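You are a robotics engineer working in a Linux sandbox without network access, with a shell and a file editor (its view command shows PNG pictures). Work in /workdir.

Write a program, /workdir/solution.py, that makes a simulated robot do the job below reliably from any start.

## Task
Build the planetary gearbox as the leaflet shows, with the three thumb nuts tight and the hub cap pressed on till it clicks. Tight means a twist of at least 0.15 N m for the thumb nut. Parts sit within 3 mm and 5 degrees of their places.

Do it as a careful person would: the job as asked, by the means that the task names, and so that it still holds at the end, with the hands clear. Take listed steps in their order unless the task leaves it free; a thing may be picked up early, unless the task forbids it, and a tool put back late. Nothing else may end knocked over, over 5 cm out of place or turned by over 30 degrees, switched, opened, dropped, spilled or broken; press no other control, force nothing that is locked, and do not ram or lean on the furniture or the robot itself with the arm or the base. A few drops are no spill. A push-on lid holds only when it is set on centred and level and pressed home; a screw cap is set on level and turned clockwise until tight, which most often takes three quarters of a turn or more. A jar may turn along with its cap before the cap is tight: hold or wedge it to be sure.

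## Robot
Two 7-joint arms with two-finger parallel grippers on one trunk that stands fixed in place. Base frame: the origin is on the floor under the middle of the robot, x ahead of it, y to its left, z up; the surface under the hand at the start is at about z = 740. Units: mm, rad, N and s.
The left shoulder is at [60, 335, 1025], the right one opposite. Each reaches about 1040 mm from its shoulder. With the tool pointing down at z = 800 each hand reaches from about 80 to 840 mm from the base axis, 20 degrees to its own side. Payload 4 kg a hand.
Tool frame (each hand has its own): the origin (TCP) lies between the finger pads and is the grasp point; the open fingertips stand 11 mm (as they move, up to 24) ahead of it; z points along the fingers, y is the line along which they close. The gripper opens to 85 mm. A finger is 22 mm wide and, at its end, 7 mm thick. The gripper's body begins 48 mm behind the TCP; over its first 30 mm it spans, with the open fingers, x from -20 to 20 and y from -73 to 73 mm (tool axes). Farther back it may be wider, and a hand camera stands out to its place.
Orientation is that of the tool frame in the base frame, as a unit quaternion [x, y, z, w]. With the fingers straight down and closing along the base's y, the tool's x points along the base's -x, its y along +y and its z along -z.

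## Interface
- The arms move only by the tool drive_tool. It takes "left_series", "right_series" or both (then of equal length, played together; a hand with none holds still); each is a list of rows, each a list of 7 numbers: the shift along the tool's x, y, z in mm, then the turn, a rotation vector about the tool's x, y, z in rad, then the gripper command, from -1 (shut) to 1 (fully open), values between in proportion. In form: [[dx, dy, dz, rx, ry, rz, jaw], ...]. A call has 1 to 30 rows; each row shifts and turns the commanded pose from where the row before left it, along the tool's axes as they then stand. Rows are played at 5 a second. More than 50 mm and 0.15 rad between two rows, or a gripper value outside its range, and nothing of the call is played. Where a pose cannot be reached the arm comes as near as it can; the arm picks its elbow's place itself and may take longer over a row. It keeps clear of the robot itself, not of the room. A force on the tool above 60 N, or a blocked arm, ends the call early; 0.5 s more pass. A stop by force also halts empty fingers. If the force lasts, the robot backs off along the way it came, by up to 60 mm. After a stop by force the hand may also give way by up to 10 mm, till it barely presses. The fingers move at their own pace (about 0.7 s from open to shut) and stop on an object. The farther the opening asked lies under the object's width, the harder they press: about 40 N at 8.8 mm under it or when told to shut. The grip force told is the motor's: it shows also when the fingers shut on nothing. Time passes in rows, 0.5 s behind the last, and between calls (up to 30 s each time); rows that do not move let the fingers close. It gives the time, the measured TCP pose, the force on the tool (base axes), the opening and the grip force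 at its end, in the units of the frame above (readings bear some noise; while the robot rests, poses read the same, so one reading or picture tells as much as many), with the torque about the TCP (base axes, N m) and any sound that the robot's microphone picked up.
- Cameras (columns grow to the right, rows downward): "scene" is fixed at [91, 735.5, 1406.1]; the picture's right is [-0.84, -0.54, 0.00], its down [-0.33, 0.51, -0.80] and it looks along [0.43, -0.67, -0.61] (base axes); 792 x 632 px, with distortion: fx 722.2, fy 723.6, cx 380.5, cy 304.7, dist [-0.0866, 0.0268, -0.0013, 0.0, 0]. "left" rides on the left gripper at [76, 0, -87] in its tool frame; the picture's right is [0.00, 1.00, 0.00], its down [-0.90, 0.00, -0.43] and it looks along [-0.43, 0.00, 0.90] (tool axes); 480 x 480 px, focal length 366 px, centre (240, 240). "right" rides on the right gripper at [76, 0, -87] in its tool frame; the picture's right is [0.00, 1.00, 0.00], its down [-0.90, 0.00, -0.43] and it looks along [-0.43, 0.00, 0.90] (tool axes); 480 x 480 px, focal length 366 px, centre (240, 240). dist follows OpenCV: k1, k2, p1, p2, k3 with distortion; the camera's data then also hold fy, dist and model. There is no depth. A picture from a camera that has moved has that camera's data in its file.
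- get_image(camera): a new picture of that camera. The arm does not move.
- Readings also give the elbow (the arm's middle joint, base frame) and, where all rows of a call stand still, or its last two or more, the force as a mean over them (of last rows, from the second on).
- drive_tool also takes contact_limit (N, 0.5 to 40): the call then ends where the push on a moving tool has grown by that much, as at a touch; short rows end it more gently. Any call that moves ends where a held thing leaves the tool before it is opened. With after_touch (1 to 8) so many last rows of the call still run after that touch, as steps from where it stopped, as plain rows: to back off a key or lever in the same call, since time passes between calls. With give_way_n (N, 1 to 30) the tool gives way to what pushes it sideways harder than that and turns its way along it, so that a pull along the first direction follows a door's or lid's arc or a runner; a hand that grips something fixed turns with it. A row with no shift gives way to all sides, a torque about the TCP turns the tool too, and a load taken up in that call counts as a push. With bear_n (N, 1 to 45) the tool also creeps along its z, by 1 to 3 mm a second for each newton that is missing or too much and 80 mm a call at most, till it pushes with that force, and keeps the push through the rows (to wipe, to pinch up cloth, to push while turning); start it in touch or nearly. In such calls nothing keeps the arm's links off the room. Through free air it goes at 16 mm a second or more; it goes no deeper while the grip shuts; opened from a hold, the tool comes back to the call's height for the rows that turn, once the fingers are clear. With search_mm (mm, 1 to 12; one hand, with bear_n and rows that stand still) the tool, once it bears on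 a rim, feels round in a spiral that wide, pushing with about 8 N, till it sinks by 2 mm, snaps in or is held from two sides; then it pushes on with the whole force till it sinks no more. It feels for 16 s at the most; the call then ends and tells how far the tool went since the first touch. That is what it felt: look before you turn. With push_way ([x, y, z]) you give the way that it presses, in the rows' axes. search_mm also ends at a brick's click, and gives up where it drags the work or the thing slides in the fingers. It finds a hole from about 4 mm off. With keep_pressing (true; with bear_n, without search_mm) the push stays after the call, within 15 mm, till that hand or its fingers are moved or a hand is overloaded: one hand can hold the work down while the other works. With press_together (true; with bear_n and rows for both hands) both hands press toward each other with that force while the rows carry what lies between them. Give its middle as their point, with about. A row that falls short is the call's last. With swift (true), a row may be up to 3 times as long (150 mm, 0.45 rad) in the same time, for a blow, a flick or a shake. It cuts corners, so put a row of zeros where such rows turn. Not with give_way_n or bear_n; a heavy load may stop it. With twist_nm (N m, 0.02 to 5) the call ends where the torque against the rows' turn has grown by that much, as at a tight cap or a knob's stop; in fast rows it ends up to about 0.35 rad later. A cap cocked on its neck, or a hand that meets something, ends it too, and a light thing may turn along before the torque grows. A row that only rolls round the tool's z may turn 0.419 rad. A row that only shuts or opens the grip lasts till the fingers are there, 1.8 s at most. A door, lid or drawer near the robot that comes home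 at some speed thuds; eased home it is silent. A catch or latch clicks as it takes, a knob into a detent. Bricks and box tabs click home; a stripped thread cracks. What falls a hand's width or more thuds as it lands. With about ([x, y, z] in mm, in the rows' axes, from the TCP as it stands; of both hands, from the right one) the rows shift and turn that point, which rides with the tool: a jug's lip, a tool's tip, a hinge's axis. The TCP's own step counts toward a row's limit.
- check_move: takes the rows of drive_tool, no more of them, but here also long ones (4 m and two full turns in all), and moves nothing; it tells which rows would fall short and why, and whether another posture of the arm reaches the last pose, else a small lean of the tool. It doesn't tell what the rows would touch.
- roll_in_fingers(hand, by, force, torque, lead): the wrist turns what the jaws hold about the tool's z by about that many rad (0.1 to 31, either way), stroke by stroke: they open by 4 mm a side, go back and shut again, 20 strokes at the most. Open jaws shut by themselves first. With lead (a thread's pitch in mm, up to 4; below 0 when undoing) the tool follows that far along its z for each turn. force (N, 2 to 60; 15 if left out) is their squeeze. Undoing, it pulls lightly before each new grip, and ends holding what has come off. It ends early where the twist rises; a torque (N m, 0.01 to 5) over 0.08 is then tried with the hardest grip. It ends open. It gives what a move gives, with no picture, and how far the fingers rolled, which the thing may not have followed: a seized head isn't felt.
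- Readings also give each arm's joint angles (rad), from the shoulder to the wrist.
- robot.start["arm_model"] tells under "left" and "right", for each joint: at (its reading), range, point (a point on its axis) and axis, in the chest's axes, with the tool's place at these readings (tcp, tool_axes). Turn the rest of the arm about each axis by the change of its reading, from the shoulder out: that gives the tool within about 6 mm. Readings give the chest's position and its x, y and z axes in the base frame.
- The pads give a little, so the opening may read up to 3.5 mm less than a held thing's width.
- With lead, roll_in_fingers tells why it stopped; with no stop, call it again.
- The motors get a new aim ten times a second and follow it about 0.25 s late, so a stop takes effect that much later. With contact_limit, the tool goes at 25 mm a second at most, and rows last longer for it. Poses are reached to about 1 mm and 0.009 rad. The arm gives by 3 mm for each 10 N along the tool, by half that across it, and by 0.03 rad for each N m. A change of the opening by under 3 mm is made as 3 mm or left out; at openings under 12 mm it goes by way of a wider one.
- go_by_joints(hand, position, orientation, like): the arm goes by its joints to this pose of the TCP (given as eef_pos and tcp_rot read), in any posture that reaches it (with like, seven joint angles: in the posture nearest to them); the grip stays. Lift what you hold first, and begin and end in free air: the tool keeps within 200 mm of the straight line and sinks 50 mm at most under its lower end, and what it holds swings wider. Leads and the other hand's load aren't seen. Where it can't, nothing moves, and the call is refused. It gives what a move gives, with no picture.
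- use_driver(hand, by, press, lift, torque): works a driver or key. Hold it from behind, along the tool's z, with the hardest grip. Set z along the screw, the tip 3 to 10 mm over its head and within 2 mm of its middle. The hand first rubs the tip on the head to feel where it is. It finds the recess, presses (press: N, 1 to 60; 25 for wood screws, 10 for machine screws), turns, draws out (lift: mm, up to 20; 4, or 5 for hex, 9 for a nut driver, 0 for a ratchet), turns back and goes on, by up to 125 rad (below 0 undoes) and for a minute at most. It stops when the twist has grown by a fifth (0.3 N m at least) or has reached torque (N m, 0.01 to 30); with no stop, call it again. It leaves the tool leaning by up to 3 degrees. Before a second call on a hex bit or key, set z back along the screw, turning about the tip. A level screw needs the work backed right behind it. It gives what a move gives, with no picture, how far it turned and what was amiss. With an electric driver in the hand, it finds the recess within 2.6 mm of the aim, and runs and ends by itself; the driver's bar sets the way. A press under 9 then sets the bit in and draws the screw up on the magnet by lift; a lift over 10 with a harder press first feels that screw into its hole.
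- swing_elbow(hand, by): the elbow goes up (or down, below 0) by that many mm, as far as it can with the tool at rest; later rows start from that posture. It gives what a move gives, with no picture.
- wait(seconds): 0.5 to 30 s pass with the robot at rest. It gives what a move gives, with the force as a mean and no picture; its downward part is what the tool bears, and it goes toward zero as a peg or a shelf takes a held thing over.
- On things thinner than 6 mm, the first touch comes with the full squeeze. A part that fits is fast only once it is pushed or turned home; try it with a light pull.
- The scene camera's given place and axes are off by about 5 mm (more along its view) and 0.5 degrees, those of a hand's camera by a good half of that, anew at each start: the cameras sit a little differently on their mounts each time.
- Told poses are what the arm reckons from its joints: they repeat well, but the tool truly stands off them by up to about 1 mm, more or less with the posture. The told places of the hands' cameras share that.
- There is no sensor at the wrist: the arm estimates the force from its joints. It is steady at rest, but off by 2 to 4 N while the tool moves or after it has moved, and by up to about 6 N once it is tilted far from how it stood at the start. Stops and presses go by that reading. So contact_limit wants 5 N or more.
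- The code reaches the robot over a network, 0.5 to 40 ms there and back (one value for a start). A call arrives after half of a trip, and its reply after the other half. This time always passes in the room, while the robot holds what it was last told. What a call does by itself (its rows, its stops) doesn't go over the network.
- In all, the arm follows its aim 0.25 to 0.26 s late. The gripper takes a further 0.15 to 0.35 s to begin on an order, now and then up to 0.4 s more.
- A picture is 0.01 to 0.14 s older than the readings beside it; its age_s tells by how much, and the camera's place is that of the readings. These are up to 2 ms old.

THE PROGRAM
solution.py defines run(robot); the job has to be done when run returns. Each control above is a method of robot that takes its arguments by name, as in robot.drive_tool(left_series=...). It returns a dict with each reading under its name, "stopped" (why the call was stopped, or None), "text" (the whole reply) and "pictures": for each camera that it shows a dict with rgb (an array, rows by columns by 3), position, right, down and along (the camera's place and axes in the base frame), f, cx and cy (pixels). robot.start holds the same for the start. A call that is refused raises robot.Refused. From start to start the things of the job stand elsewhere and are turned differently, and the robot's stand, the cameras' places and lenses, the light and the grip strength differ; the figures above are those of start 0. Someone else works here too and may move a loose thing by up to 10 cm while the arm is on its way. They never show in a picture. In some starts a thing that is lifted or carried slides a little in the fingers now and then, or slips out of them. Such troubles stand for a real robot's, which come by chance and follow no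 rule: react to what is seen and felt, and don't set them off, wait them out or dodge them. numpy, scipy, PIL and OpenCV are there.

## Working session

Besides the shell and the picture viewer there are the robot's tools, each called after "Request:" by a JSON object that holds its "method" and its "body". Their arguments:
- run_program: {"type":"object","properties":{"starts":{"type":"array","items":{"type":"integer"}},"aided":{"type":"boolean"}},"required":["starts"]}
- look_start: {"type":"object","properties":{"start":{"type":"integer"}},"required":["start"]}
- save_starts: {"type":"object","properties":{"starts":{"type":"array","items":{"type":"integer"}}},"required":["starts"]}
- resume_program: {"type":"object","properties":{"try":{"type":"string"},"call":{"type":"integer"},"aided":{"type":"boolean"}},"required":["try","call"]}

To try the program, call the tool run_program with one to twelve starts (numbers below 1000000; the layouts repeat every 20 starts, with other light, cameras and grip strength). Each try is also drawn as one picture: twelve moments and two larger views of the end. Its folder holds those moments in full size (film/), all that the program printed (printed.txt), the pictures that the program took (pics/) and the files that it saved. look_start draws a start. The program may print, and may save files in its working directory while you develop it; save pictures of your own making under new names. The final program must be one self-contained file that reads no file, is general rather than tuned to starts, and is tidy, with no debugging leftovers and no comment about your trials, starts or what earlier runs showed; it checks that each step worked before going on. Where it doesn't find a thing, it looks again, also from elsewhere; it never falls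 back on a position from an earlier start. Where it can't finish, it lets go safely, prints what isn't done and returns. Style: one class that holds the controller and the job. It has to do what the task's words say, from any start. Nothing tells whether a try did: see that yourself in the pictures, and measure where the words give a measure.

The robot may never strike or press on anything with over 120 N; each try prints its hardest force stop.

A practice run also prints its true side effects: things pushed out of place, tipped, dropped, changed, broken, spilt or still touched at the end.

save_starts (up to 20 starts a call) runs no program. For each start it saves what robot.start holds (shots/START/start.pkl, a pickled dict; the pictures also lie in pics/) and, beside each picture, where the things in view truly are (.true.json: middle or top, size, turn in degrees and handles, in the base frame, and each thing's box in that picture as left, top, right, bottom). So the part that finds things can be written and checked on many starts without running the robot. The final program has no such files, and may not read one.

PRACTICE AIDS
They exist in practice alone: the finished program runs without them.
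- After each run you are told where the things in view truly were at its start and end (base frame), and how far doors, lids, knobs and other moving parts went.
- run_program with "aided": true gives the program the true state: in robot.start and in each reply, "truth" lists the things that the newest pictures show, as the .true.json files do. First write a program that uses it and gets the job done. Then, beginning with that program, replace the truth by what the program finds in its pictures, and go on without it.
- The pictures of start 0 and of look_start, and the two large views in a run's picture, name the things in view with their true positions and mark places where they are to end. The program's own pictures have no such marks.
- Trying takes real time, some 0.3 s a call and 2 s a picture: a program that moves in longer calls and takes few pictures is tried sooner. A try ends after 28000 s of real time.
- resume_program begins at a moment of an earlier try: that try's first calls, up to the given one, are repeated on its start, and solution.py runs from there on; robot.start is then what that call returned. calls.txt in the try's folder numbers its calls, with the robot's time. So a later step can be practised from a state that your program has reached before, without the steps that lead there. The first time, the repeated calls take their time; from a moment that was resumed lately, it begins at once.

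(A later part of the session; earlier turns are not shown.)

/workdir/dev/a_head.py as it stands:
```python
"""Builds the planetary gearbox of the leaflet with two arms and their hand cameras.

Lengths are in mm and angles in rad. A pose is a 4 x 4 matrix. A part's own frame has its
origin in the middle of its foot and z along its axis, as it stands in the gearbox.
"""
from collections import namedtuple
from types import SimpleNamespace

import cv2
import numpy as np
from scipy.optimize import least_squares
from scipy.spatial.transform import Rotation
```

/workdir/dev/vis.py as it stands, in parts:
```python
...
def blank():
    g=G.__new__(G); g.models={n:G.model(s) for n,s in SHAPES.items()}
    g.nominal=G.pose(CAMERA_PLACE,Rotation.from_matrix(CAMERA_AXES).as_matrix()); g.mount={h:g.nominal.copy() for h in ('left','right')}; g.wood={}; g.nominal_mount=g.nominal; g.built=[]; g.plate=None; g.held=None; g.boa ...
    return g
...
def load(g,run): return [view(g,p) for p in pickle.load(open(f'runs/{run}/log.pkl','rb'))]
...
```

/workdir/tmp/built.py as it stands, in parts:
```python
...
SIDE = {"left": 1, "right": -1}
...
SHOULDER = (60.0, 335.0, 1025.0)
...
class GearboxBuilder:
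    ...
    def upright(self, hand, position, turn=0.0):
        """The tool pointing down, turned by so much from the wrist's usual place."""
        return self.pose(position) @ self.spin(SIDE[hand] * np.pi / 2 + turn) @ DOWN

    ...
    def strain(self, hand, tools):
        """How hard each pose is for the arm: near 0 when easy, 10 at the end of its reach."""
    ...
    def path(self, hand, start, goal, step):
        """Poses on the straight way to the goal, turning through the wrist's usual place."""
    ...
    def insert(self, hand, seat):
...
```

```bash
cd /workdir; cat dev/g_pick.py dev/h_place.py dev/X_log.py; cat dev/E4.py dev/E8.py dev/E9.py
```

```text
    # ------------------------------------------------------------------ taking parts

    def tool_poses(self, grip, turns, pitches, depths, offsets):
        """Poses of the tool in a part's frame, with the middle of the band so deep between the pads."""
        attitudes = np.array([self.spin(turn) @ self.pose((0, grip.middle, np.mean(grip.band)), (0, pitch, 0)) @ DOWN @ self.spin(flip)
                              for turn in turns for pitch in pitches for flip in (0, np.pi)])
        shifts = np.array([self.pose((offset, 0, depth - self.tip(grip.width))) for depth in depths for offset in offsets])
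        return (attitudes[:, None] @ shifts).reshape(-1, 4, 4)

    def rated_holds(self, part, grip, tools, costs):
        """The holds with these poses for either hand, the best first."""
        world = part.pose @ tools
        before = self.backed(world, APPROACH)
        strains = {hand: np.maximum(self.strain(hand, world), self.strain(hand, before)) for hand in SIDE}
        keep = np.argsort(costs + np.minimum(*strains.values()))[:900]
        holds = []
        for spare, cost in ((13, 0), (7, 1.5)):
            points = self.hand_points(grip.width, grip.width + spare)
            total = costs[keep] + cost + self.crowding(world[keep], points) + 0.5 * self.crowding(self.backed(world[keep], 15), points)
            holds += [Hold(hand, tools[k], grip.width, grip.width + spare, c + strains[hand][k])
                      for hand in SIDE for k, c in zip(keep, total)]
        return sorted(holds, key=lambda hold: hold.cost)

    def straight_holds(self, part):
        """Holds along the part's axis, with which it can go straight into the gearbox."""
        grip = GRIPS[part.name]
        turns = np.radians(grip.phase + 360 / grip.fold * np.arange(grip.fold if grip.middle else grip.fold // 2))
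        offsets = (0,) if grip.middle else (0, -3, 3)
        tools = self.tool_poses(grip, turns, (0,), np.mean(grip.band) - np.array(grip.levels), offsets)
        aside = np.abs((tools[:, :3, 0] * tools[:, :3, 3]).sum(1))
        return self.rated_holds(part, grip, tools, 0.6 * aside + 0.4 * (tools[:, 2, 3] - tools[:, 2, 3].min()))

    def check_hold(self, hand):
        if self.held and self.held.hand == hand and abs(self.width(hand) - self.held.width) > 3.5:
            name, self.held = self.held.name, None
            raise Setback(f"the {name} is not in the fingers")

    def pick(self, part, hold):
        """Takes the part after a last look at it. Returns whether the hand holds it."""
        hand = hold.hand
        if not self.reach(hand, self.backed(part.pose @ hold.tool, APPROACH), opening=hold.opening):
            return False
        fit = self.fit(part.name, part.pose, [self.look(hand)], (1, 1, 0.2, 0.005, 0.005, 0.03), (3, 2, 1.5, 1))
        if fit.support < 0.7 * part.support:
            return False
        tool = fit.pose @ hold.tool
        if self.move(hand, self.backed(tool, APPROACH - 3), tool, step=6, contact_limit=9):
            self.move(hand, self.backed(tool, APPROACH))
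            return False
        self.move(hand, opening=max(hold.width - 12, 0), rest=1)
        self.held = SimpleNamespace(hand=hand, name=part.name, width=hold.width, pose=np.linalg.inv(self.tool(hand)) @ fit.pose)
        self.held.pose[1, 3] = np.linalg.inv(hold.tool)[1, 3]
        self.check_hold(hand)
        self.move(hand, self.lifted(tool, 8), self.lifted(tool, 24), step=8)
        self.clutter[np.linalg.norm(self.cell_places(0)[..., :2] - part.pose[:2, 3], axis=2) < self.models[part.name].radius + 6] = TABLE + 20
        return True

    def let_go(self, hand, opening):
        self.held = None
        self.move(hand, opening=opening, rest=1)
        self.move(hand, self.backed(self.aim[hand], 10), self.backed(self.aim[hand], APPROACH), step=20)

    def measure_held(self, view):
        """Brings the held part's pose in the hand up to date. Returns whether the part was seen."""
        name, guess = self.held.name, view.tool @ self.held.pose
        best = self.fit(name, guess, [view], (1, 0.5, 0.3, 0.005, 0.01, 0.1), (4, 3, 2, 1.5, 1, 1), frame=view.tool)
        self.held.pose = np.linalg.inv(view.tool) @ best.pose
        return best

    # ------------------------------------------------------------------ fitting parts

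    def phase(self, seat):
        """How the part has to be turned on the plate to mesh with those that are there."""
        gears = [(np.arctan2(pose[1, 3], pose[0, 3]), self.yaw(pose)) for name, pose in self.built if name == "planet"]
        sun = next((self.yaw(pose) for name, pose in self.built if name == "sun"), 0.0)
        if seat.name == "planet":
            return 2 * np.arctan2(seat.y, seat.x) - sun + np.pi / 12
        if seat.name == "ring":
            return np.angle(sum(np.exp(36j * (at + (turn - at) / 3 + np.pi / 36)) for at, turn in gears)) / 36
        return sun if seat.name == "wheel" else 0.0

    def placing(self, hand, seat, held):
        """The best of the poses in the plate's frame that seat the part, and its cost."""
        count = {"planet": 12, "ring": 36, "spider": 3, "wheel": 6}.get(seat.name, 36)
        phase = self.phase(seat)
        targets = np.array([self.pose((seat.x, seat.y, seat.z), (0, 0, phase + 2 * np.pi * k / count)) for k in range(count)])
        tools = targets @ np.linalg.inv(held)
        across = tools[:, :2, 3] if GRIPS[seat.name].middle else tools[:, :2, 1]
        askew = self.wrap(np.degrees(np.arctan2(across[:, 1], across[:, 0])) - seat.across, seat.period or 1)
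        world = self.plate @ tools
        body = self.hand_points(20, 20)
        costs = (askew / 12) ** 2 + self.strain(hand, self.lifted(world, max(HOVER - seat.z, 10))) + self.crowding(world, body[body[:, 2] < -45])
        return targets[costs.argmin()], costs.min()

    def track_plate(self, view, others):
        """Brings the plate's pose up to date as this view has it. Returns whether it was seen."""
        fit = self.fit("plate", self.plate, [view], (1.5, 1.5, 0.7, 0.002, 0.002, 0.01), (4, 3, 2, 1.5, 1, 1), self.gearbox()[1:] + others)
        if fit.support > 0.4:
            self.plate = fit.pose
        return fit

    def gap(self, hand, target):
        """How far the held part still stands above its seat."""
        return (self.tool(hand) @ self.held.pose - self.plate @ target)[2, 3]

    def over(self, target, z):
        """The tool's pose with the held part's foot at this height over the plate's underside."""
        return self.lifted(self.plate @ target @ np.linalg.inv(self.held.pose), z - target[2, 3])

    def sight(self, hand, seat, target):
        """Measures the held part and the plate in one picture. Returns the part's target."""
        view = self.look(hand)
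        self.measure_held(view)
        self.track_plate(view, [(seat.name, view.tool @ self.held.pose)])
        if seat.name in ("bearing", "sun", "spacer", "nut", "cap"):
            target = target @ self.spin(self.yaw(np.linalg.inv(self.plate @ target) @ view.tool @ self.held.pose))
        return target

    def lower(self, hand, seat, target):
        """Lowers the held part, slowly where it enters, till it touches. Returns how far above its seat that is."""
        slow = np.arange(seat.entry + 1, seat.entry - 5, -1.5)
        levels = np.r_[slow, seat.z + 3, seat.z + 1.5, seat.z, seat.z - 1.5, seat.z - 3]
        self.move(hand, *(self.over(target, z) for z in np.minimum.accumulate(levels)), step=4, contact_limit=9)
        return self.gap(hand, target)

    def review(self, hand, seat, target):
        """Looks at the gearbox. Returns the pose in which the new part sits."""
        tool = self.aim[hand].copy()
        tool[:3, 3] = self.carry(self.plate, (0, 0, seat.z + 105)) - 10 * tool[:3, 0]
        self.reach(hand, tool, opening=85)
        view = self.look(hand)
        self.track_plate(view, [(seat.name, self.plate @ target)])
        fits = [self.fit(seat.name, self.lifted(self.plate @ target, z), [view], (0.5, 0.5, 3, 0.03, 0.03, 0.1),
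                         (3, 2, 1.5, 1, 1), self.gearbox()) for z in (0, 4, 8, 13)]
        best = max(fits, key=lambda fit: fit.support)
        self.built.append((seat.name, self.pose(target[:3, 3], (0, 0, self.yaw(np.linalg.inv(self.plate) @ best.pose)))))
        for k, (name, pose) in enumerate(self.built[:-1]):
            if name in ("sun", "planet"):
                others = self.gearbox()
                _, at = others.pop(k + 1)
                fit = max((self.fit(name, at @ self.spin(a), [view], (0.3, 0.3, 0.3, 0.003, 0.003, 0.1), (3, 2, 1.5, 1), others)
                           for a in (0, -0.17, 0.17)), key=lambda f: f.support)
                self.built[k] = name, self.pose(pose[:3, 3], (0, 0, self.yaw(np.linalg.inv(self.plate) @ fit.pose)))
        return best

    def insert(self, hand, seat):
        target, _ = self.placing(hand, seat, self.held.pose)
        if not self.reach(hand, self.over(target, max(HOVER, seat.entry + 10))):
            raise Setback("the gearbox is out of reach")
        for nudge in NUDGES:
            target = self.sight(hand, seat, target)
            aim = self.pose(self.plate[:3, :3].T @ self.tool(hand)[:3, :3] @ (*nudge, 0)) @ target
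            if self.gap(hand, target) + seat.z > HOVER - 3:
                self.move(hand, self.over(aim, max(HOVER - 6, seat.entry + 3)))
            self.steer(hand, self.over(aim, seat.entry + 3), step=5, contact_limit=9)
            if self.lower(hand, seat, aim) < 1.6:
                break
            self.move(hand, self.lifted(self.aim[hand], seat.entry + 5 - seat.z - self.gap(hand, target)), step=5, rest=1)
        else:
            raise Unfinished(f"the {seat.name} does not go home")
        self.sight(hand, seat, target)
        self.let_go(hand, self.held.width + 8)
        if self.review(hand, seat, target).support < 0.35:
            raise Unfinished(f"the {seat.name} is not in its place")

    def install(self, seat):
        for _ in range(4):
            try:
                part = self.locate(seat.name)
                holds = self.straight_holds(part)[:40]
                hold = min(holds, key=lambda h: h.cost + self.placing(h.hand, seat, np.linalg.inv(h.tool))[1])
                if self.pick(part, hold):
                    return self.insert(hold.hand, seat)
            except Setback as setback:
                print(setback)
        raise Unfinished(f"a {seat.name} could not be fitted")

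    def look_round(self):
        """Finds the plate, learns on it how each camera sits, and maps the table."""
        for hand in SIDE:
            self.set_posture(hand)
        views = self.from_above("right", 500, (0,)) + self.from_above("left", 500, (0,))
        self.plate = self.find_plate(views).pose
        views = {hand: self.calibrate(hand) + self.survey(hand) for hand in SIDE}
        self.boards = [self.find_board(hand, views[hand][-4:]).pose for hand in SIDE]
        self.chart_ground(views["left"] + views["right"])


import pickle, time, traceback, functools
np.set_printoptions(suppress=True, linewidth=200, precision=2)
TR = open('trace.txt', 'w')


def tr(*a):
    print(*a, file=TR, flush=True)


def ps(P):
    return f"{P[:3, 3]} r{np.degrees(Rotation.from_matrix(P[:3, :3]).as_rotvec()).round(1)}"


class Tap:
    def __init__(s, robot):
        s.r, s.n, s.start, s.Refused, s.calls = robot, 0, robot.start, robot.Refused, []

    def __getattr__(s, name):
        def f(**kw):
            out = getattr(s.r, name)(**kw)
            s.n += 1
            if name != 'get_image':
                h = kw.get('hand') or ('left' if 'left_series' in kw else 'right')
                s.calls.append((s.n, name, kw, {k: v for k, v in out.items() if k != 'pictures'}))
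                o = {k: v for k, v in kw.items() if not k.endswith('series') and k != 'hand'}
                if name != 'check_move' and (o or out.get('stopped')) and name != 'go_by_joints':
                    tr(f"    #{s.n} t{out['t']:.0f} {name} {o} pos{np.array(out[h + '_eef_pos'])} F{np.array(out[h + '_force'])} w{out[h + '_width']} stop={str(out['stopped'])[:int(s.__dict__.get('chars', 60))]}")
            return out
        return f


class Dev(GearboxBuilder):
    def __init__(self, robot):
        super().__init__(Tap(robot))
        self.log, self.tag, self.states = [], '', {}

    def make_view(self, hand, picture, tool, width):
        v = super().make_view(hand, picture, tool, width)
        import sys
        f, names = sys._getframe(2), []
        while f and len(names) < 3:
            names.append(f.f_code.co_name); f = f.f_back
        self.log.append(dict(hand=hand, rgb=cv2.imencode('.png', picture['rgb'])[1], f=picture['f'], cx=picture['cx'], cy=picture['cy'], tool=tool, width=width,
                             tag=(self.tag, *names), t=self.reading['t'], plate=self.plate, built=list(self.built), held=self.held and dict(vars(self.held))))
        return v

    def keep(self, key):
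        self.states[key] = (self.robot.n, pickle.dumps({k: v for k, v in vars(self).items() if k not in ('robot', 'models', 'log', 'states', 'reading')}))
        tr(f"== {key} call {self.robot.n} t{self.reading['t']:.0f}")

    def restore(self, run, key):
        n, st = pickle.load(open(f'/workdir/runs/{run}/log.pkl', 'rb'))['states'][key]
        vars(self).update(pickle.loads(st)); self.robot.n = n
        self.reading = self.robot.r.wait(seconds=0.5); self.robot.n += 1

    def save(self):
        pickle.dump(dict(log=self.log, mount=self.mount, wood=self.wood, plate=self.plate, boards=self.boards, states=self.states, calls=self.robot.calls), open('log.pkl', 'wb'))

    def v(self):
        return f'v{len(self.log) - 1}'

    def install(self, seat):
        self.tag = seat.name
        self.keep(len(self.built)); tr(seat.name)
        return super().install(seat)

    def inspect(self, name, place):
        p = super().inspect(name, place)
        tr('  inspect', self.v(), place.round(), p and f'{p.pose[:3, 3]} tilt {np.degrees(self.tilt(p.pose)):.0f} s{p.support:.2f}')
        return p

    def pick(self, part, hold):
        W = part.pose @ hold.tool
        tr(f'  hold {hold.hand} cost {hold.cost:.1f} open {hold.opening} turn {np.degrees(self.wrist_turn(hold.hand, W)).round()} part in tool {np.linalg.inv(hold.tool)[:3, 3]}')
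        ok = super().pick(part, hold)
        tr('  pick', self.v(), ok, 'w', self.width(hold.hand))
        return ok

    def measure_held(self, view):
        a = self.held.pose
        r = super().measure_held(view); b = self.held.pose
        tr('  held', self.v(), 'shift', b[:3, 3] - a[:3, 3], 'turn', np.degrees(self.rotvec(b @ np.linalg.inv(a))).round(1), f's{r.support:.2f}' if hasattr(r, 'support') else r)
        return r

    def track_plate(self, view, others):
        a = self.plate
        r = super().track_plate(view, others)
        tr('  plate', self.v(), self.plate[:3, 3] - a[:3, 3], np.degrees(self.rotvec(self.plate @ np.linalg.inv(a))), f's{r.support:.2f} n{r.count}' if hasattr(r, 'support') else r)
        return r

    def off(self, hand, target):
        T = self.tool(hand)
        return (T[:3, :3].T @ (T @ self.held.pose - self.plate @ target)[:3, 3])[:2]

    def lower(self, hand, seat, target, *a, **k):
        o = self.off(hand, target)
        r = super().lower(hand, seat, target, *a, **k)
        tr(f'  lower gap {r:.1f}', o, self.off(hand, target), 'turn', np.degrees(self.wrist_turn(hand, self.tool(hand))).round())
        return r

    def sight(self, hand, seat, target):
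        r = super().sight(hand, seat, target)
        tr(f'  sight off', self.off(hand, r), f'gap {self.gap(hand, r):.1f}')
        return r

    def review(self, hand, seat, target):
        r = super().review(hand, seat, target)
        if hasattr(r, 'support'):
            tr('  review', self.v(), ps(np.linalg.inv(self.plate @ target) @ r.pose), f's{r.support:.2f}', [round(float(np.degrees(self.yaw(p)) % 30), 1) for n, p in self.built if n in ('sun', 'planet')])
        return r


def run(robot):
    g = Dev(robot)
    try:
        g.look_round()
        for seat in LEAFLET[:13]:
            g.install(seat)
        g.keep(len(g.built))
    except Unfinished as e:
        print(e)
    finally:
        g.save()


def say(g, hand, tag=''):
    r = g.reading
    tr(tag, 't', r['t'], {k: v for k, v in r.items() if not k.startswith(('left', 'right', 'chest', 't', 'pic', 'stopped in')) and v}, r[hand + '_eef_pos'], 'T', r[hand + '_ft_torque'], 'F', r[hand + '_force'], 'w', r[hand + '_width'], r[hand + '_grasp_force'], 'turn', np.degrees(g.wrist_turn(hand, g.tool(hand))).round(1)[2], f'real {time.time() - T0:.0f}')


def run(robot):
    global T0
    T0 = time.time()
    g = Dev(robot)
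    try:
        g.restore('013_start12', 13)
        seat, hand, z = LEAFLET[13], 'left', 42.9
        g.plate = pickle.load(open('/workdir/runs/016_start12/log.pkl', 'rb'))['log'][7]['plate']
        jaw = lambda w: w / 42.5 - 1
        def drive(rows, **o):
            g.reading = g.robot.r.drive_tool(**{hand + '_series': [list(map(float, r)) for r in rows]}, **o); g.robot.n += 1
            return g.reading['stopped']
        def see():
            nonlocal z
            v = g.look(hand); g.track_plate(v, [('nut', g.plate @ g.pose((seat.x, seat.y, z)))])
            f = max((g.fit('nut', g.plate @ g.pose((seat.x, seat.y, z), (0, 0, a)), [v], (.2, .2, 1.5, .005, .005, .2), (3, 2, 1.5, 1, 1)) for a in (0, .17, .35)), key=lambda f: f.support)
            p = np.linalg.inv(g.plate) @ f.pose; z = p[2, 3]
            tr(f'   nut z {z:.2f} yaw {np.degrees(g.yaw(p)) % 30:.1f} s{f.support:.2f} in tool', (np.linalg.inv(v.tool) @ f.pose)[:3, 3])
        shut, wide = jaw(10), jaw(33)
        still = [0, 0, 0, 0, 0, 0, shut]
        drive([[0, 0, 0, 0, 0, 0, shut]]); shut = jaw(22)
        drive([[0, 0, 0, 0, 0, 0, wide]]); see()
        g.aim[hand] = g.tool(hand)
        spot = g.carry(g.plate, (seat.x, seat.y, z + 14.2 + 24.2))
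        T = g.upright(hand, spot, 1.7)
        g.move(hand, g.lifted(g.aim[hand], 14), g.lifted(T, 4), opening=33, rest=1); g.move(hand, opening=0, rest=1)
        F = lambda: np.array(g.reading[hand + '_force']); Q = lambda: g.reading[hand + '_ft_torque'][2]
        g.steer(hand, g.lifted(T, 2))
        f0 = F(); tr('base', Q(), f0)
        inward = np.array(SHOULDER) * (1, 1, 0) - spot * (1, 1, 0); inward /= np.linalg.norm(inward)
        def rep(tag):
            tr(tag, g.reading['t'], F() - f0, g.tool(hand)[:3, 3] - spot, f'Q {Q():.2f}', np.degrees(g.rotvec(g.tool(hand) @ np.linalg.inv(T))), g.reading['left_width'], g.reading.get('sound'), g.reading['stopped'])
        l = T[:3, :3].T @ inward
        drive([[0, 0, 2, 0, 0, 0, -1]] * 2 + [[*(l * 1.25)[:2], 6, 0, 0, 0, -1]] * 4 + [[0, 0, 0, 0, 0, 0, -1]] * 2); rep('push')
        A = g.pose(5 * inward - 26 * UP) @ T; g.aim[hand] = A
        for k in range(14):
            A = A @ g.spin(.14); T = T @ g.spin(.14)
            drive(g.rows(hand, [A, A])); g.aim[hand] = A; rep('turn')
            if k % 2: see()
        for s in (.66, .33, 0):
            P = g.pose((5 * inward - 26 * UP) * s) @ T; drive(g.rows(hand, [P])); g.aim[hand] = P
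        g.move(hand, g.lifted(T, 10), rest=1); g.move(hand, opening=40); see()
    finally:
        g.save()


def say(g, hand, tag=''):
    r = g.reading
    tr(tag, 't', r['t'], {k: str(v)[:90] for k, v in r.items() if not k.startswith(('left', 'right', 'chest', 't', 'pic', 'stopped in')) and v}, r[hand + '_eef_pos'], 'Q', r[hand + '_ft_torque'][2], 'F', r[hand + '_force'], 'w', r[hand + '_width'], 'turn', np.degrees(g.wrist_turn(hand, g.tool(hand))).round(1)[2])


def run(robot):
    g = Dev(robot)
    try:
        g.restore('013_start12', 13)
        for seat in LEAFLET[16:]:
            part = g.locate(seat.name)
            holds = g.straight_holds(part)[:40]
            hold = min(holds, key=lambda h: h.cost + g.placing(h.hand, seat, np.linalg.inv(h.tool))[1])
            hand = hold.hand
            g.pick(part, hold)
            target, _ = g.placing(hand, seat, g.held.pose)
            g.reach(hand, g.over(target, max(HOVER, seat.entry + 10)))
            target = g.sight(hand, seat, target)
            g.steer(hand, g.over(target, seat.entry + 3), step=5, contact_limit=9)
            gap = g.lower(hand, seat, target); say(g, hand)
            if seat.name == 'wheel':
                for k in range(10):
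                    if gap < 3: break
                    g.move(hand, g.aim[hand] @ g.spin(.15), rest=2, bear_n=6); gap = g.gap(hand, target); say(g, hand, f'gap {gap:.1f}')
                    target = target @ g.spin(-.15)
            g.sight(hand, seat, target)
            g.let_go(hand, g.held.width + 8)
            g.review(hand, seat, target)
        g.keep('cap on')
        top = g.carry(g.plate, (0, 0, seat.z + 15.2 + 24.2))
        g.reach(hand, g.upright(hand, top + 10 * UP), opening=0)
        g.move(hand, g.upright(hand, top - 3 * UP), step=2, contact_limit=7); say(g, hand, 'touch'); tr(g.tool(hand)[:3, 3] - top)
        for k in range(7):
            g.reading = g.robot.drive_tool(**{hand + '_series': [[0, 0, 3, 0, 0, 0, -1], [0, 0, 0, 0, 0, 0, -1]]}); say(g, hand, 'push'); tr(g.tool(hand)[:3, 3] - top)
        g.reading = g.robot.drive_tool(**{hand + '_series': [[0, 0, -20, 0, 0, 0, -1]] * 2}); g.aim[hand] = g.tool(hand)
        g.built.pop(); g.review(hand, seat, target)
    finally:
        g.save()
```

```bash
cd /workdir; cat dev/vis.py; cat tmp/sv.py; ls shots shots/0 shots/0/pics; python3 -c "
import json
d=json.load(open('shots/0/pics/000_scene.true.json'))
print(type(d), d if not isinstance(d,(list,dict)) else (list(d.keys()) if isinstance(d,dict) else len(d)))
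L=d if isinstance(d,list) else d.get('things',d)
for t in (L if isinstance(L,list) else L.items()): print(str(t)[:330])
"; ls runs
```

```text
import sys,pickle,numpy as np,cv2,glob
np.set_printoptions(suppress=True,linewidth=200,precision=2)
import os; os.chdir('/workdir')
src=''.join(open(f).read() for f in ['dev/a_head.py','dev/a_const.py']+sorted(glob.glob('dev/[b-y]_*.py')))
open('tmp/built.py','w').write(src); sys.path.insert(0,'/workdir/tmp')
from built import *
import built
G=GearboxBuilder
def blank():
    g=G.__new__(G); g.models={n:G.model(s) for n,s in SHAPES.items()}
    g.nominal=G.pose(CAMERA_PLACE,Rotation.from_matrix(CAMERA_AXES).as_matrix()); g.mount={h:g.nominal.copy() for h in ('left','right')}; g.wood={}; g.nominal_mount=g.nominal; g.built=[]; g.plate=None; g.held=None; g.boards=[]; g.ground=np.full(MAP_SIZE,TABLE,np.float32); g.clutter=g.ground.copy()
    return g
def view(g,p):
    R=Rotation.from_matrix(np.array([p['right'],p['down'],p['along']]).T).as_matrix()@g.nominal[:3,:3].T
    v=g.make_view(p['hand'],p,G.pose(p['tcp'][0],R),p['width']); v.rgb=p['rgb']; v.tag=p['tag']; return v
def load(g,run): return [view(g,p) for p in pickle.load(open(f'runs/{run}/log.pkl','rb'))]
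def draw(g,v,items,size=400,half=None,others=(),dots=True):
    n,P=items[0]; m=g.models[n]; c=g.project(v,g.carry(P,m.middle))
    if half is None:
        half=np.abs(g.project(v,g.carry(P,np.vstack(m.hulls)))-c).max()*1.25
    s=size/2/half; A=np.array([[s,0,size/2-s*c[0]],[0,s,size/2-s*c[1]]])
    im=cv2.warpAffine(v.rgb,A,(size,size),flags=cv2.INTER_CUBIC)
    for n,P in items if dots else []:
        pts,w=g.visible_edges(g.models[n],P,v,others)
        for q in g.project(v,g.carry(P,pts)):
            q=A@[q[0],q[1],1]; cv2.circle(im,(int(round(q[0]*8)),int(round(q[1]*8))),6,(255,0,255),-1,cv2.LINE_AA,3)
    return im
def label(im,t):
    cv2.putText(im,t,(2,12),0,.42,(0,0,0),3); cv2.putText(im,t,(2,12),0,.42,(255,255,255),1); return im
def show(ims,cols,out='tmp/a.png'):
    ims=list(ims)
    while len(ims)%cols: ims.append(ims[0]*0)
    cv2.imwrite(out,np.vstack([np.hstack(ims[i:i+cols]) for i in range(0,len(ims),cols)])[:,:,::-1])
def refine(g,name,data,slack=(3,3,3,.05,.05,.1),fix=(),iters=4,reach=1.2):
    """data: list of (views,pose). prints dr,dz per rim (joint least squares)."""
    m=g.models[name]; sh=m.shape
    rims=[Rim(z,o,s.x,s.y) for s in sh.solids for o in (s.outer,) for z,k in ((s.foot,'f'),(s.top,'t')) if o and k in s.edges]+list(sh.rims)
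    keys=[]; ids=[]
    for r in rims:
        k=(round(r.z,2),round(float(np.linalg.norm(g.polygon(r.outline),axis=1).max()),2))
        if k not in keys: keys.append(k)
        ids+=[keys.index(k)]*len(g.along_outline(r.outline,sh.gap)[0])
    ids=np.array(ids); K=len(keys); base=m.points.copy(); nrm=np.c_[m.ways[:,1],-m.ways[:,0],0*m.ways[:,0]]; x=np.zeros(2*K)
    vis=[]
    for views,P in data:
        vv=[]
        for v in views:
            pts,_=g.visible_edges(m,P,v,()); S=set(map(tuple,pts)); vv.append(np.array([tuple(p) in S for p in base]))
        vis.append(vv)
    poses=[P for _,P in data]
    for it in range(iters):
        H=np.eye(2*K)/1.0**2; b=-x/1.0**2; sup=np.zeros(K); cnt=np.zeros(K); sol=[]
        for k,c in fix: H[2*k+c,2*k+c]+=1e6
        pts=base+nrm*x[2*ids,None]+np.outer(x[2*ids+1],UP)
        for (views,_),P,vv in zip(data,poses,vis):
            A=[];B=[];e=[];w=[]
            for v,s in zip(views,vv):
                if not s.any(): continue
                W=g.carry(P,pts[s]); cam=g.camera(v); px,ac,miss,wt=g.match_edges(v,W,m.ways[s]@P[:3,:3].T,reach)
                pull=np.c_[ac,-((px-v.centre)*ac).sum(1)/v.focal]@cam[:3,:3].T*(v.focal/((W-cam[:3,3])@cam[:3,2]))[:,None]
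                A.append(np.c_[pull,np.cross(W-P[:3,3],pull)]); Bi=np.zeros((len(W),2*K)); i=np.arange(len(W))
                Bi[i,2*ids[s]]=(pull*(nrm[s]@P[:3,:3].T)).sum(1); Bi[i,2*ids[s]+1]=pull@P[:3,2]; B.append(Bi); e.append(miss); w.append(wt)
                np.add.at(sup,ids[s],wt); np.add.at(cnt,ids[s],1)
            A,B,e,w=np.vstack(A),np.vstack(B),np.concatenate(e),np.concatenate(w)
            Hi=np.linalg.inv(A.T*w@A+np.diag(1/np.square(slack))); AB=A.T*w@B
            H+=B.T*w@B-AB.T@Hi@AB; b+=B.T*w@e-AB.T@Hi@(A.T*w@e); sol.append((Hi,A.T*w@e,AB))
        dx=np.linalg.solve(H,b); x+=dx
        for i,(Hi,ae,AB) in enumerate(sol):
            c=Hi@(ae-AB@dx); o=poses[i][:3,3]; poses[i]=g.pose(o+c[:3],c[3:])@g.pose(-o)@poses[i]
    print(name)
    for k,key in enumerate(keys): print(f'  {k}: z {key[0]} -> {key[0]+x[2*k+1]:.2f}   r {key[1]} -> {key[1]+x[2*k]:.2f}   support {sup[k]/max(cnt[k],1):.2f} n {int(cnt[k])}')
    return poses
def load2(run):
    d=pickle.load(open(f'runs/{run}/log.pkl','rb')); g=blank(); g.mount=d['mount']; g.wood=d['wood']; g.plate=d['plate']; g.boards=d['boards']; g.built=[]; g.d=d
    class Lazy:
        tags=[p['tag'] for p in d['log']]
        def __len__(s): return len(d['log'])
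        def __getitem__(s,i):
            if isinstance(i,slice): return [s[k] for k in range(*i.indices(len(s)))]
            p=dict(d['log'][i]); p['rgb']=cv2.imdecode(p['rgb'],1); v=g.make_view(p['hand'],p,p['tool'],p['width']); v.rgb=p['rgb']; v.tag=p['tag']; v.t=p['t']; return v
    return g,Lazy()
"""sv.py size cols run:i[:u,v,half] ...  show logged views (crops)"""
__import__('sys').path.insert(0,'/workdir/dev')
from vis import *
import sys
size,cols=int(sys.argv[1]),int(sys.argv[2]); L={}; ims=[]; run=None
for a in sys.argv[3:]:
    p=a.split(':')
    if not p[0].isdigit(): run=p.pop(0)
    if run not in L: L[run]=pickle.load(open(f'runs/{run}/log.pkl','rb'))['log']
    im=cv2.imdecode(L[run][int(p[0])]['rgb'],1); u,v,h=map(float,p[1].split(',')) if len(p)>1 else (240,240,240)
    s=size/2/h; ims.append(label(cv2.warpAffine(im,np.array([[s,0,size/2-s*u],[0,s,size/2-s*v]]),(size,size),flags=cv2.INTER_CUBIC),f'{run[4:]} v{p[0]}'))
show(ims,cols)
shots:
0
1
10
11
12
13
14
15
16
17
18
19
2
3
4
5
6
7
8
9

shots/0:
pics
start.pkl

shots/0/pics:
000_left.json
000_left.png
000_left.true.json
000_right.json
000_right.png
000_right.true.json
000_scene.json
000_scene.png
000_scene.true.json
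<class 'dict'> ['time_s', 'things']
{'name': 'gearbox plate', 'centre': [608.0, 38.0, 766.0], 'size': [156.0, 156.0, 52.0], 'yaw': 82.0, 'tilt': 0, 'foot_top_z': [740.0, 792.0], 'box': [269, 258, 409, 347]}
{'name': 'ball bearing', 'centre': [405.0, 390.0, 758.0], 'size': [22.0, 22.0, 7.0], 'yaw': -90.0, 'tilt': 0, 'foot_top_z': [755.0, 762.0], 'box': [293, 510, 314, 531]}
{'name': 'ball bearing', 'centre': [405.0, 330.0, 758.0], 'size': [22.0, 22.0, 7.0], 'yaw': -90.0, 'tilt': 0, 'foot_top_z': [755.0, 762.0], 'box': [327, 474, 347, 493]}
{'name': 'ball bearing', 'centre': [405.0, 270.0, 758.0], 'size': [22.0, 22.0, 7.0], 'yaw': -90.0, 'tilt': 0, 'foot_top_z': [755.0, 762.0], 'box': [357, 440, 375, 457]}
{'name': 'ball bearing', 'centre': [405.0, 210.0, 758.0], 'size': [22.0, 22.0, 7.0], 'yaw': -90.0, 'tilt': 0, 'foot_top_z': [755.0, 762.0], 'box': [384, 409, 402, 425]}
{'name': 'planet gear', 'centre': [621.0, 431.0, 756.0], 'size': [41.0, 41.0, 14.0], 'yaw': -62.0, 'tilt': 0, 'foot_top_z': [749.0, 763.0], 'box': [116, 444, 154, 477]}
{'name': 'gear spacer', 'centre': [536.0, 459.0, 749.0], 'size': [14.0, 14.0, 18.0], 'yaw': 119.0, 'tilt': 0, 'foot_top_z': [740.0, 758.0], 'box': [163, 505, 179, 525]}
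{'name': 'planet gear', 'centre': [452.0, 282.0, 756.0], 'size': [41.0, 41.0, 14.0], 'yaw': 9.0, 'tilt': 0, 'foot_top_z': [749.0, 763.0], 'box': [310, 424, 345, 456]}
{'name': 'gear spacer', 'centre': [527.0, 201.0, 758.0], 'size': [14.0, 14.0, 18.0], 'yaw': -127.0, 'tilt': 0, 'foot_top_z': [749.0, 767.0], 'box': [312, 368, 323, 384]}
{'name': 'planet gear', 'centre': [475.0, 220.0, 756.0], 'size': [41.0, 41.0, 14.0], 'yaw': -68.0, 'tilt': 0, 'foot_top_z': [749.0, 763.0], 'box': [326, 387, 358, 416]}
{'name': 'gear spacer', 'centre': [560.0, 261.0, 758.0], 'size': [14.0, 14.0, 18.0], 'yaw': -104.0, 'tilt': 0, 'foot_top_z': [749.0, 767.0], 'box': [262, 384, 275, 402]}
{'name': 'sun gear', 'centre': [451.0, 378.0, 761.0], 'size': [41.0, 41.0, 25.0], 'yaw': -84.0, 'tilt': 0, 'foot_top_z': [749.0, 774.0], 'box': [258, 478, 296, 514]}
{'name': 'ring gear', 'centre': [577.0, -175.0, 756.0], 'size': [130.0, 130.0, 14.0], 'yaw': -92.0, 'tilt': 0, 'foot_top_z': [749.0, 763.0], 'box': [389, 213, 467, 261]}
{'name': 'spider plate', 'centre': [599.0, -307.0, 758.0], 'size': [83.0, 75.0, 8.0], 'yaw': -70.0, 'tilt': 0, 'foot_top_z': [754.0, 762.0], 'box': [433, 188, 476, 214]}
{'name': 'hand wheel', 'centre': [335.0, -321.0, 763.0], 'size': [50.0, 50.0, 47.0], 'yaw': -144.0, 'tilt': 0, 'foot_top_z': [740.0, 787.0], 'box': [583, 216, 614, 248]}
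{'name': 'thumb nut', 'centre': [400.0, -88.0, 751.0], 'size': [25.0, 25.0, 14.0], 'yaw': -65.0, 'tilt': 48, 'foot_top_z': [735.0, 768.0], 'box': [492, 290, 510, 307]}
002_start1
003_start0
004_start0
005_start0
006_start0
007_start1
007_start13
007_start3
007_start8
008_start4
009_start0
009_start1
009_start13
009_start17
009_start3
009_start8
010_start0
010_start6
011_start0
012_start0
013_start12
013_start6
013_start7
014_start12
015_start12
016_start12
017_start12
018_start12
019_start12
020_start12
021_start12
```

View /workdir/start0/pics/000_scene.png

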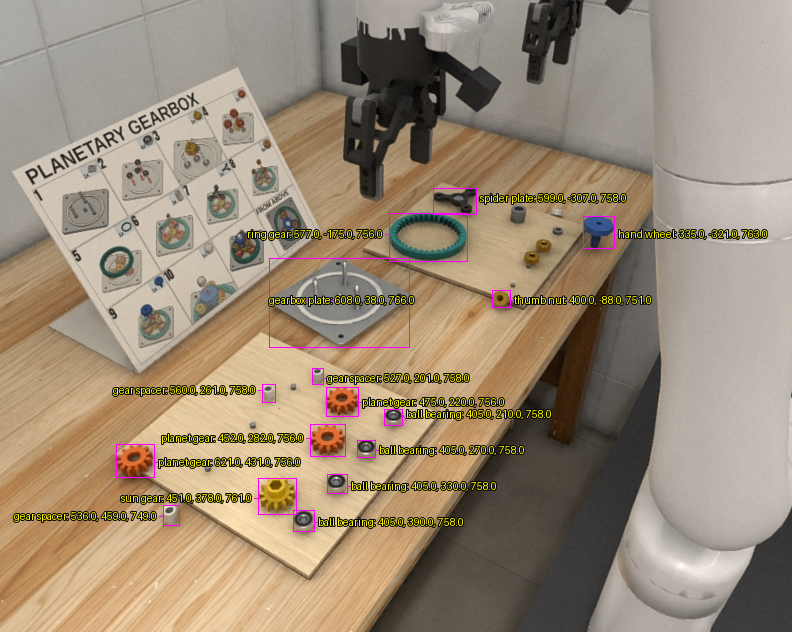

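```bash
cd /workdir; cat > tmp/t21.py <<'E'
__import__('sys').path.insert(0,'/workdir/dev')
from vis import *
import json
g=blank()
def far(h,p):
    return np.linalg.norm(np.array(p)+[0,0,309.4]-np.array(SHOULDER)*(1,SIDE[h],1))
for s in range(20):
    T={}
    for c in ('scene','left','right'):
        for t in json.load(open(f'shots/{s}/pics/000_{c}.true.json'))['things']: T[(t['name'],*t['centre'])]=t
    T=list(T.values())
    pl=[t for t in T if 'gearbox' in t['name']][0]; c=pl['centre']
    out=f"{s:2d} plate {c[0]:.0f},{c[1]:.0f} far L{far('left',[c[0],c[1],740+64+24]):.0f} R{far('right',[c[0],c[1],740+64+24]):.0f} |"
    for t in T:
        if t is pl: continue
        p=t['centre']; f={h:far(h,[p[0],p[1],p[2]+15]) for h in SIDE}
        st={h:g.strain(h,g.upright(h,np.array(p)+[0,0,20])) for h in SIDE}
        if min(st.values())>3 or t['tilt']>7: out+=f" {t['name'].split()[0 if 'gear' in t['name'].split()[1] else 1]}({p[0]:.0f},{p[1]:.0f}) t{t['tilt']} s{min(st.values()):.0f}"
    print(out)
E
python3 tmp/t21.py; grep -h "review" runs/013_start*/trace.txt | cut -c1-90
```

```text
 0 plate 608,38 far L633 R672 | wheel(335,-321) t0 s7 nut(400,-88) t48 s0
 1 plate 607,94 far L608 R704 | wheel(494,-334) t75 s0
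 2 plate 570,-104 far L682 R571 | nut(371,-264) t0 s3
 3 plate 647,-23 far L697 R674 | spacer(687,389) t90 s0
 4 plate 448,-64 far L568 R486 | bearing(336,307) t0 s8 bearing(330,248) t0 s7 bearing(325,188) t0 s5 spacer(341,339) t0 s7 sun(284,290) t21 s17 wheel(302,-496) t0 s5 nut(300,-230) t0 s10
 5 plate 561,-62 far L649 R582 | bearing(355,290) t0 s5 bearing(355,230) t0 s4 nut(306,-196) t41 s5
 6 plate 522,-5 far L585 R579 | bearing(333,344) t0 s8 bearing(331,284) t0 s8 bearing(329,224) t0 s6 wheel(331,-449) t0 s5
 7 plate 486,84 far L507 R608 | bearing(305,440) t0 s9 bearing(305,380) t0 s12 bearing(305,320) t0 s13 bearing(305,260) t0 s11 planet(278,515) t0 s10 spacer(271,342) t0 s46 planet(328,168) t0 s3
 8 plate 531,33 far L571 R608 | bearing(355,390) t0 s5 bearing(355,330) t0 s5 bearing(355,270) t0 s5 bearing(355,210) t0 s3 planet(415,453) t14 s1 spacer(327,453) t0 s8 spacer(292,301) t90 s22 sun(598,438) t23 s0 nut(305,-184) t17 s4
 9 plate 574,107 far L573 R687 | spacer(370,384) t0 s4 spacer(369,351) t0 s4 wheel(349,-347) t0 s5
10 plate 644,25 far L671 R695 | nut(405,-187) t18 s1
11 plate 593,-49 far L666 R615 | sun(594,345) t21 s0
12 plate 528,-10 far L592 R581 | bearing(344,325) t0 s7 bearing(346,266) t0 s5 bearing(349,206) t0 s3
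13 plate 435,45 far L487 R546 | bearing(305,390) t0 s12 bearing(305,330) t0 s13 bearing(305,270) t0 s12 bearing(305,210) t0 s7 planet(332,447) t18 s6 spacer(355,338) t0 s5 planet(259,290) t23 s25 spacer(338,275) t0 s7
14 plate 505,85 far L523 R622 | bearing(355,440) t0 s4 bearing(355,380) t0 s5 bearing(355,320) t0 s5 bearing(355,260) t0 s4 planet(425,202) t17 s0 sun(613,375) t24 s0
15 plate 564,-9 far L620 R611 | wheel(335,-414) t0 s5 nut(355,-151) t37 s2
16 plate 567,85 far L576 R668 | sun(671,410) t16 s0 wheel(352,-339) t0 s5
17 plate 480,-104 far L618 R492 | bearing(355,240) t0 s4 spacer(608,3) t90 s0 nut(363,-268) t0 s4 nut(350,-340) t0 s6
18 plate 532,-5 far L592 R587 | bearing(355,340) t0 s5 bearing(355,280) t0 s5 bearing(355,220) t0 s3 sun(381,408) t0 s3 wheel(288,-446) t0 s10 nut(308,-242) t48 s12
19 plate 577,41 far L605 R649 | sun(557,456) t14 s0
  review v23 [ 0.14  0.03 -0.25] r[0.2 0.2 0.4] s0.64 []
  review v29 [-0.    0.04 -0.39] r[-0.5 -0.1  0.1] s0.48 []
  review v35 [0.18 0.   0.05] r[-0.5  0.1  0.8] s0.61 []
  review v41 [-0.14  0.06  0.23] r[ 0.4 -0.2 -0.1] s0.68 []
  review v47 [-0.4   0.24 -0.52] r[ 0.  -0.   0.3] s0.52 [20.6]
  review v53 [-0.04 -0.07 -0.31] r[ 0.1 -0.3 -0.1] s0.53 [21.1, 24.4]
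  review v59 [-0.03  0.01 -0.48] r[ 0.5 -0.   0.3] s0.50 [19.7, 24.7, 24.3]
  review v68 [0.42 0.77 0.37] r[ 2.4  0.  -0.2] s0.55 [20.5, 24.6, 23.6, 25.1]
  review v74 [-0.16  0.7   0.58] r[ 0.  -0.1 -0.2] s0.60 [20.8, 24.7, 23.1, 23.7]
  review v80 [ 0.19 -0.12 -0.47] r[0.6 0.2 0. ] s0.61 [20.7, 24.8, 23.3, 23.8]
  review v86 [-0.15 -0.09 -0.91] r[ 0.7  0.4 -0. ] s0.53 [20.7, 24.8, 23.4, 23.8]
  review v95 [ 0.58 -0.59  3.5 ] r[0.5 0.4 0.1] s0.67 [20.8, 24.7, 23.0, 23.5]
  review v101 [-0.35  0.07  0.64] r[-0.6  0.4  0.3] s0.46 [20.7, 25.0, 23.1, 23.3]
  review v23 [0.   0.22 0.59] r[-0.8  0.4  0. ] s0.66 []
  review v29 [0.15 0.08 0.4 ] r[-0.7  0.2  0.1] s0.47 []
  review v35 [ 0.01 -0.01 -0.95] r[-0.6  0.   1. ] s0.55 []
  review v42 [ 0.18 -0.38  1.32] r[ 0.5 -0.2  0.1] s0.63 []
  review v48 [ 0.16  0.2  -0.22] r[-0.1  0.3 -0.5] s0.48 [19.7]
  review v54 [-0.34  0.2   0.58] r[-0.4 -0.4 -0.2] s0.50 [19.6, 25.1]
  review v60 [ 0.24  0.   -0.41] r[ 1.  -0.1  0.1] s0.46 [20.0, 25.5, 25.5]
  review v67 [0.02 0.01 0.13] r[-0.1 -0.3  0.3] s0.57 [20.1, 25.4, 25.4, 25.4]
  review v73 [-0.17  0.28  0.69] r[ 0.1 -0.1  0. ] s0.57 [20.0, 24.5, 26.2, 25.6]
  review v79 [-0.11 -0.14 -0.6 ] r[ 0.9 -0.2  0. ] s0.60 [20.1, 24.6, 26.2, 25.5]
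  review v86 [ 0.16 -0.05 -0.39] r[ 0.5 -0.  -0. ] s0.48 [19.8, 24.4, 26.5, 25.6]
  review v92 [-0.25 -0.61  1.13] r[ 1.1 -0.5  0.1] s0.62 [19.2, 24.7, 25.9, 25.9]
  review v98 [0.37 0.03 1.74] r[-1.1  2.5 -0. ] s0.46 [19.9, 24.6, 26.4, 25.4]
  review v23 [-0.3  -0.04 -0.12] r[ 0.5  0.1 -0. ] s0.63 []
  review v29 [ 0.01 -0.02 -0.51] r[0.6 0.1 0. ] s0.69 []
  review v35 [ 0.14 -0.06 -0.33] r[-0.4  0.4  0.7] s0.59 []
  review v41 [0.13 0.3  0.25] r[0.2 0.  0. ] s0.69 []
  review v47 [ 0.1  -0.11 -0.96] r[ 0.1  0.2 -0.8] s0.51 [29.0]
  review v53 [ 0.29 -0.04  1.18] r[ 0.3  0.3 -0.5] s0.55 [30.0, 15.5]
  review v59 [-0.01  0.05 -0.23] r[ 0.8 -0.2  0.2] s0.47 [0.0, 15.6, 15.3]
  review v65 [0.5  0.24 0.33] r[ 2.3 -0.4  0.3] s0.58 [0.1, 15.5, 15.1, 15.3]
  review v71 [-0.07  0.46  0.83] r[-0.1  0.4 -0.2] s0.41 [4.1, 8.6, 8.4, 8.0]
  review v80 [ 0.42 -0.48  0.01] r[0.6 1.1 0.1] s0.65 [4.6, 8.7, 8.9, 8.0]
  review v86 [-0.34 -0.08 -0.65] r[ 0.6 -0.3 -0.1] s0.59 [4.8, 8.9, 8.1, 8.2]
```

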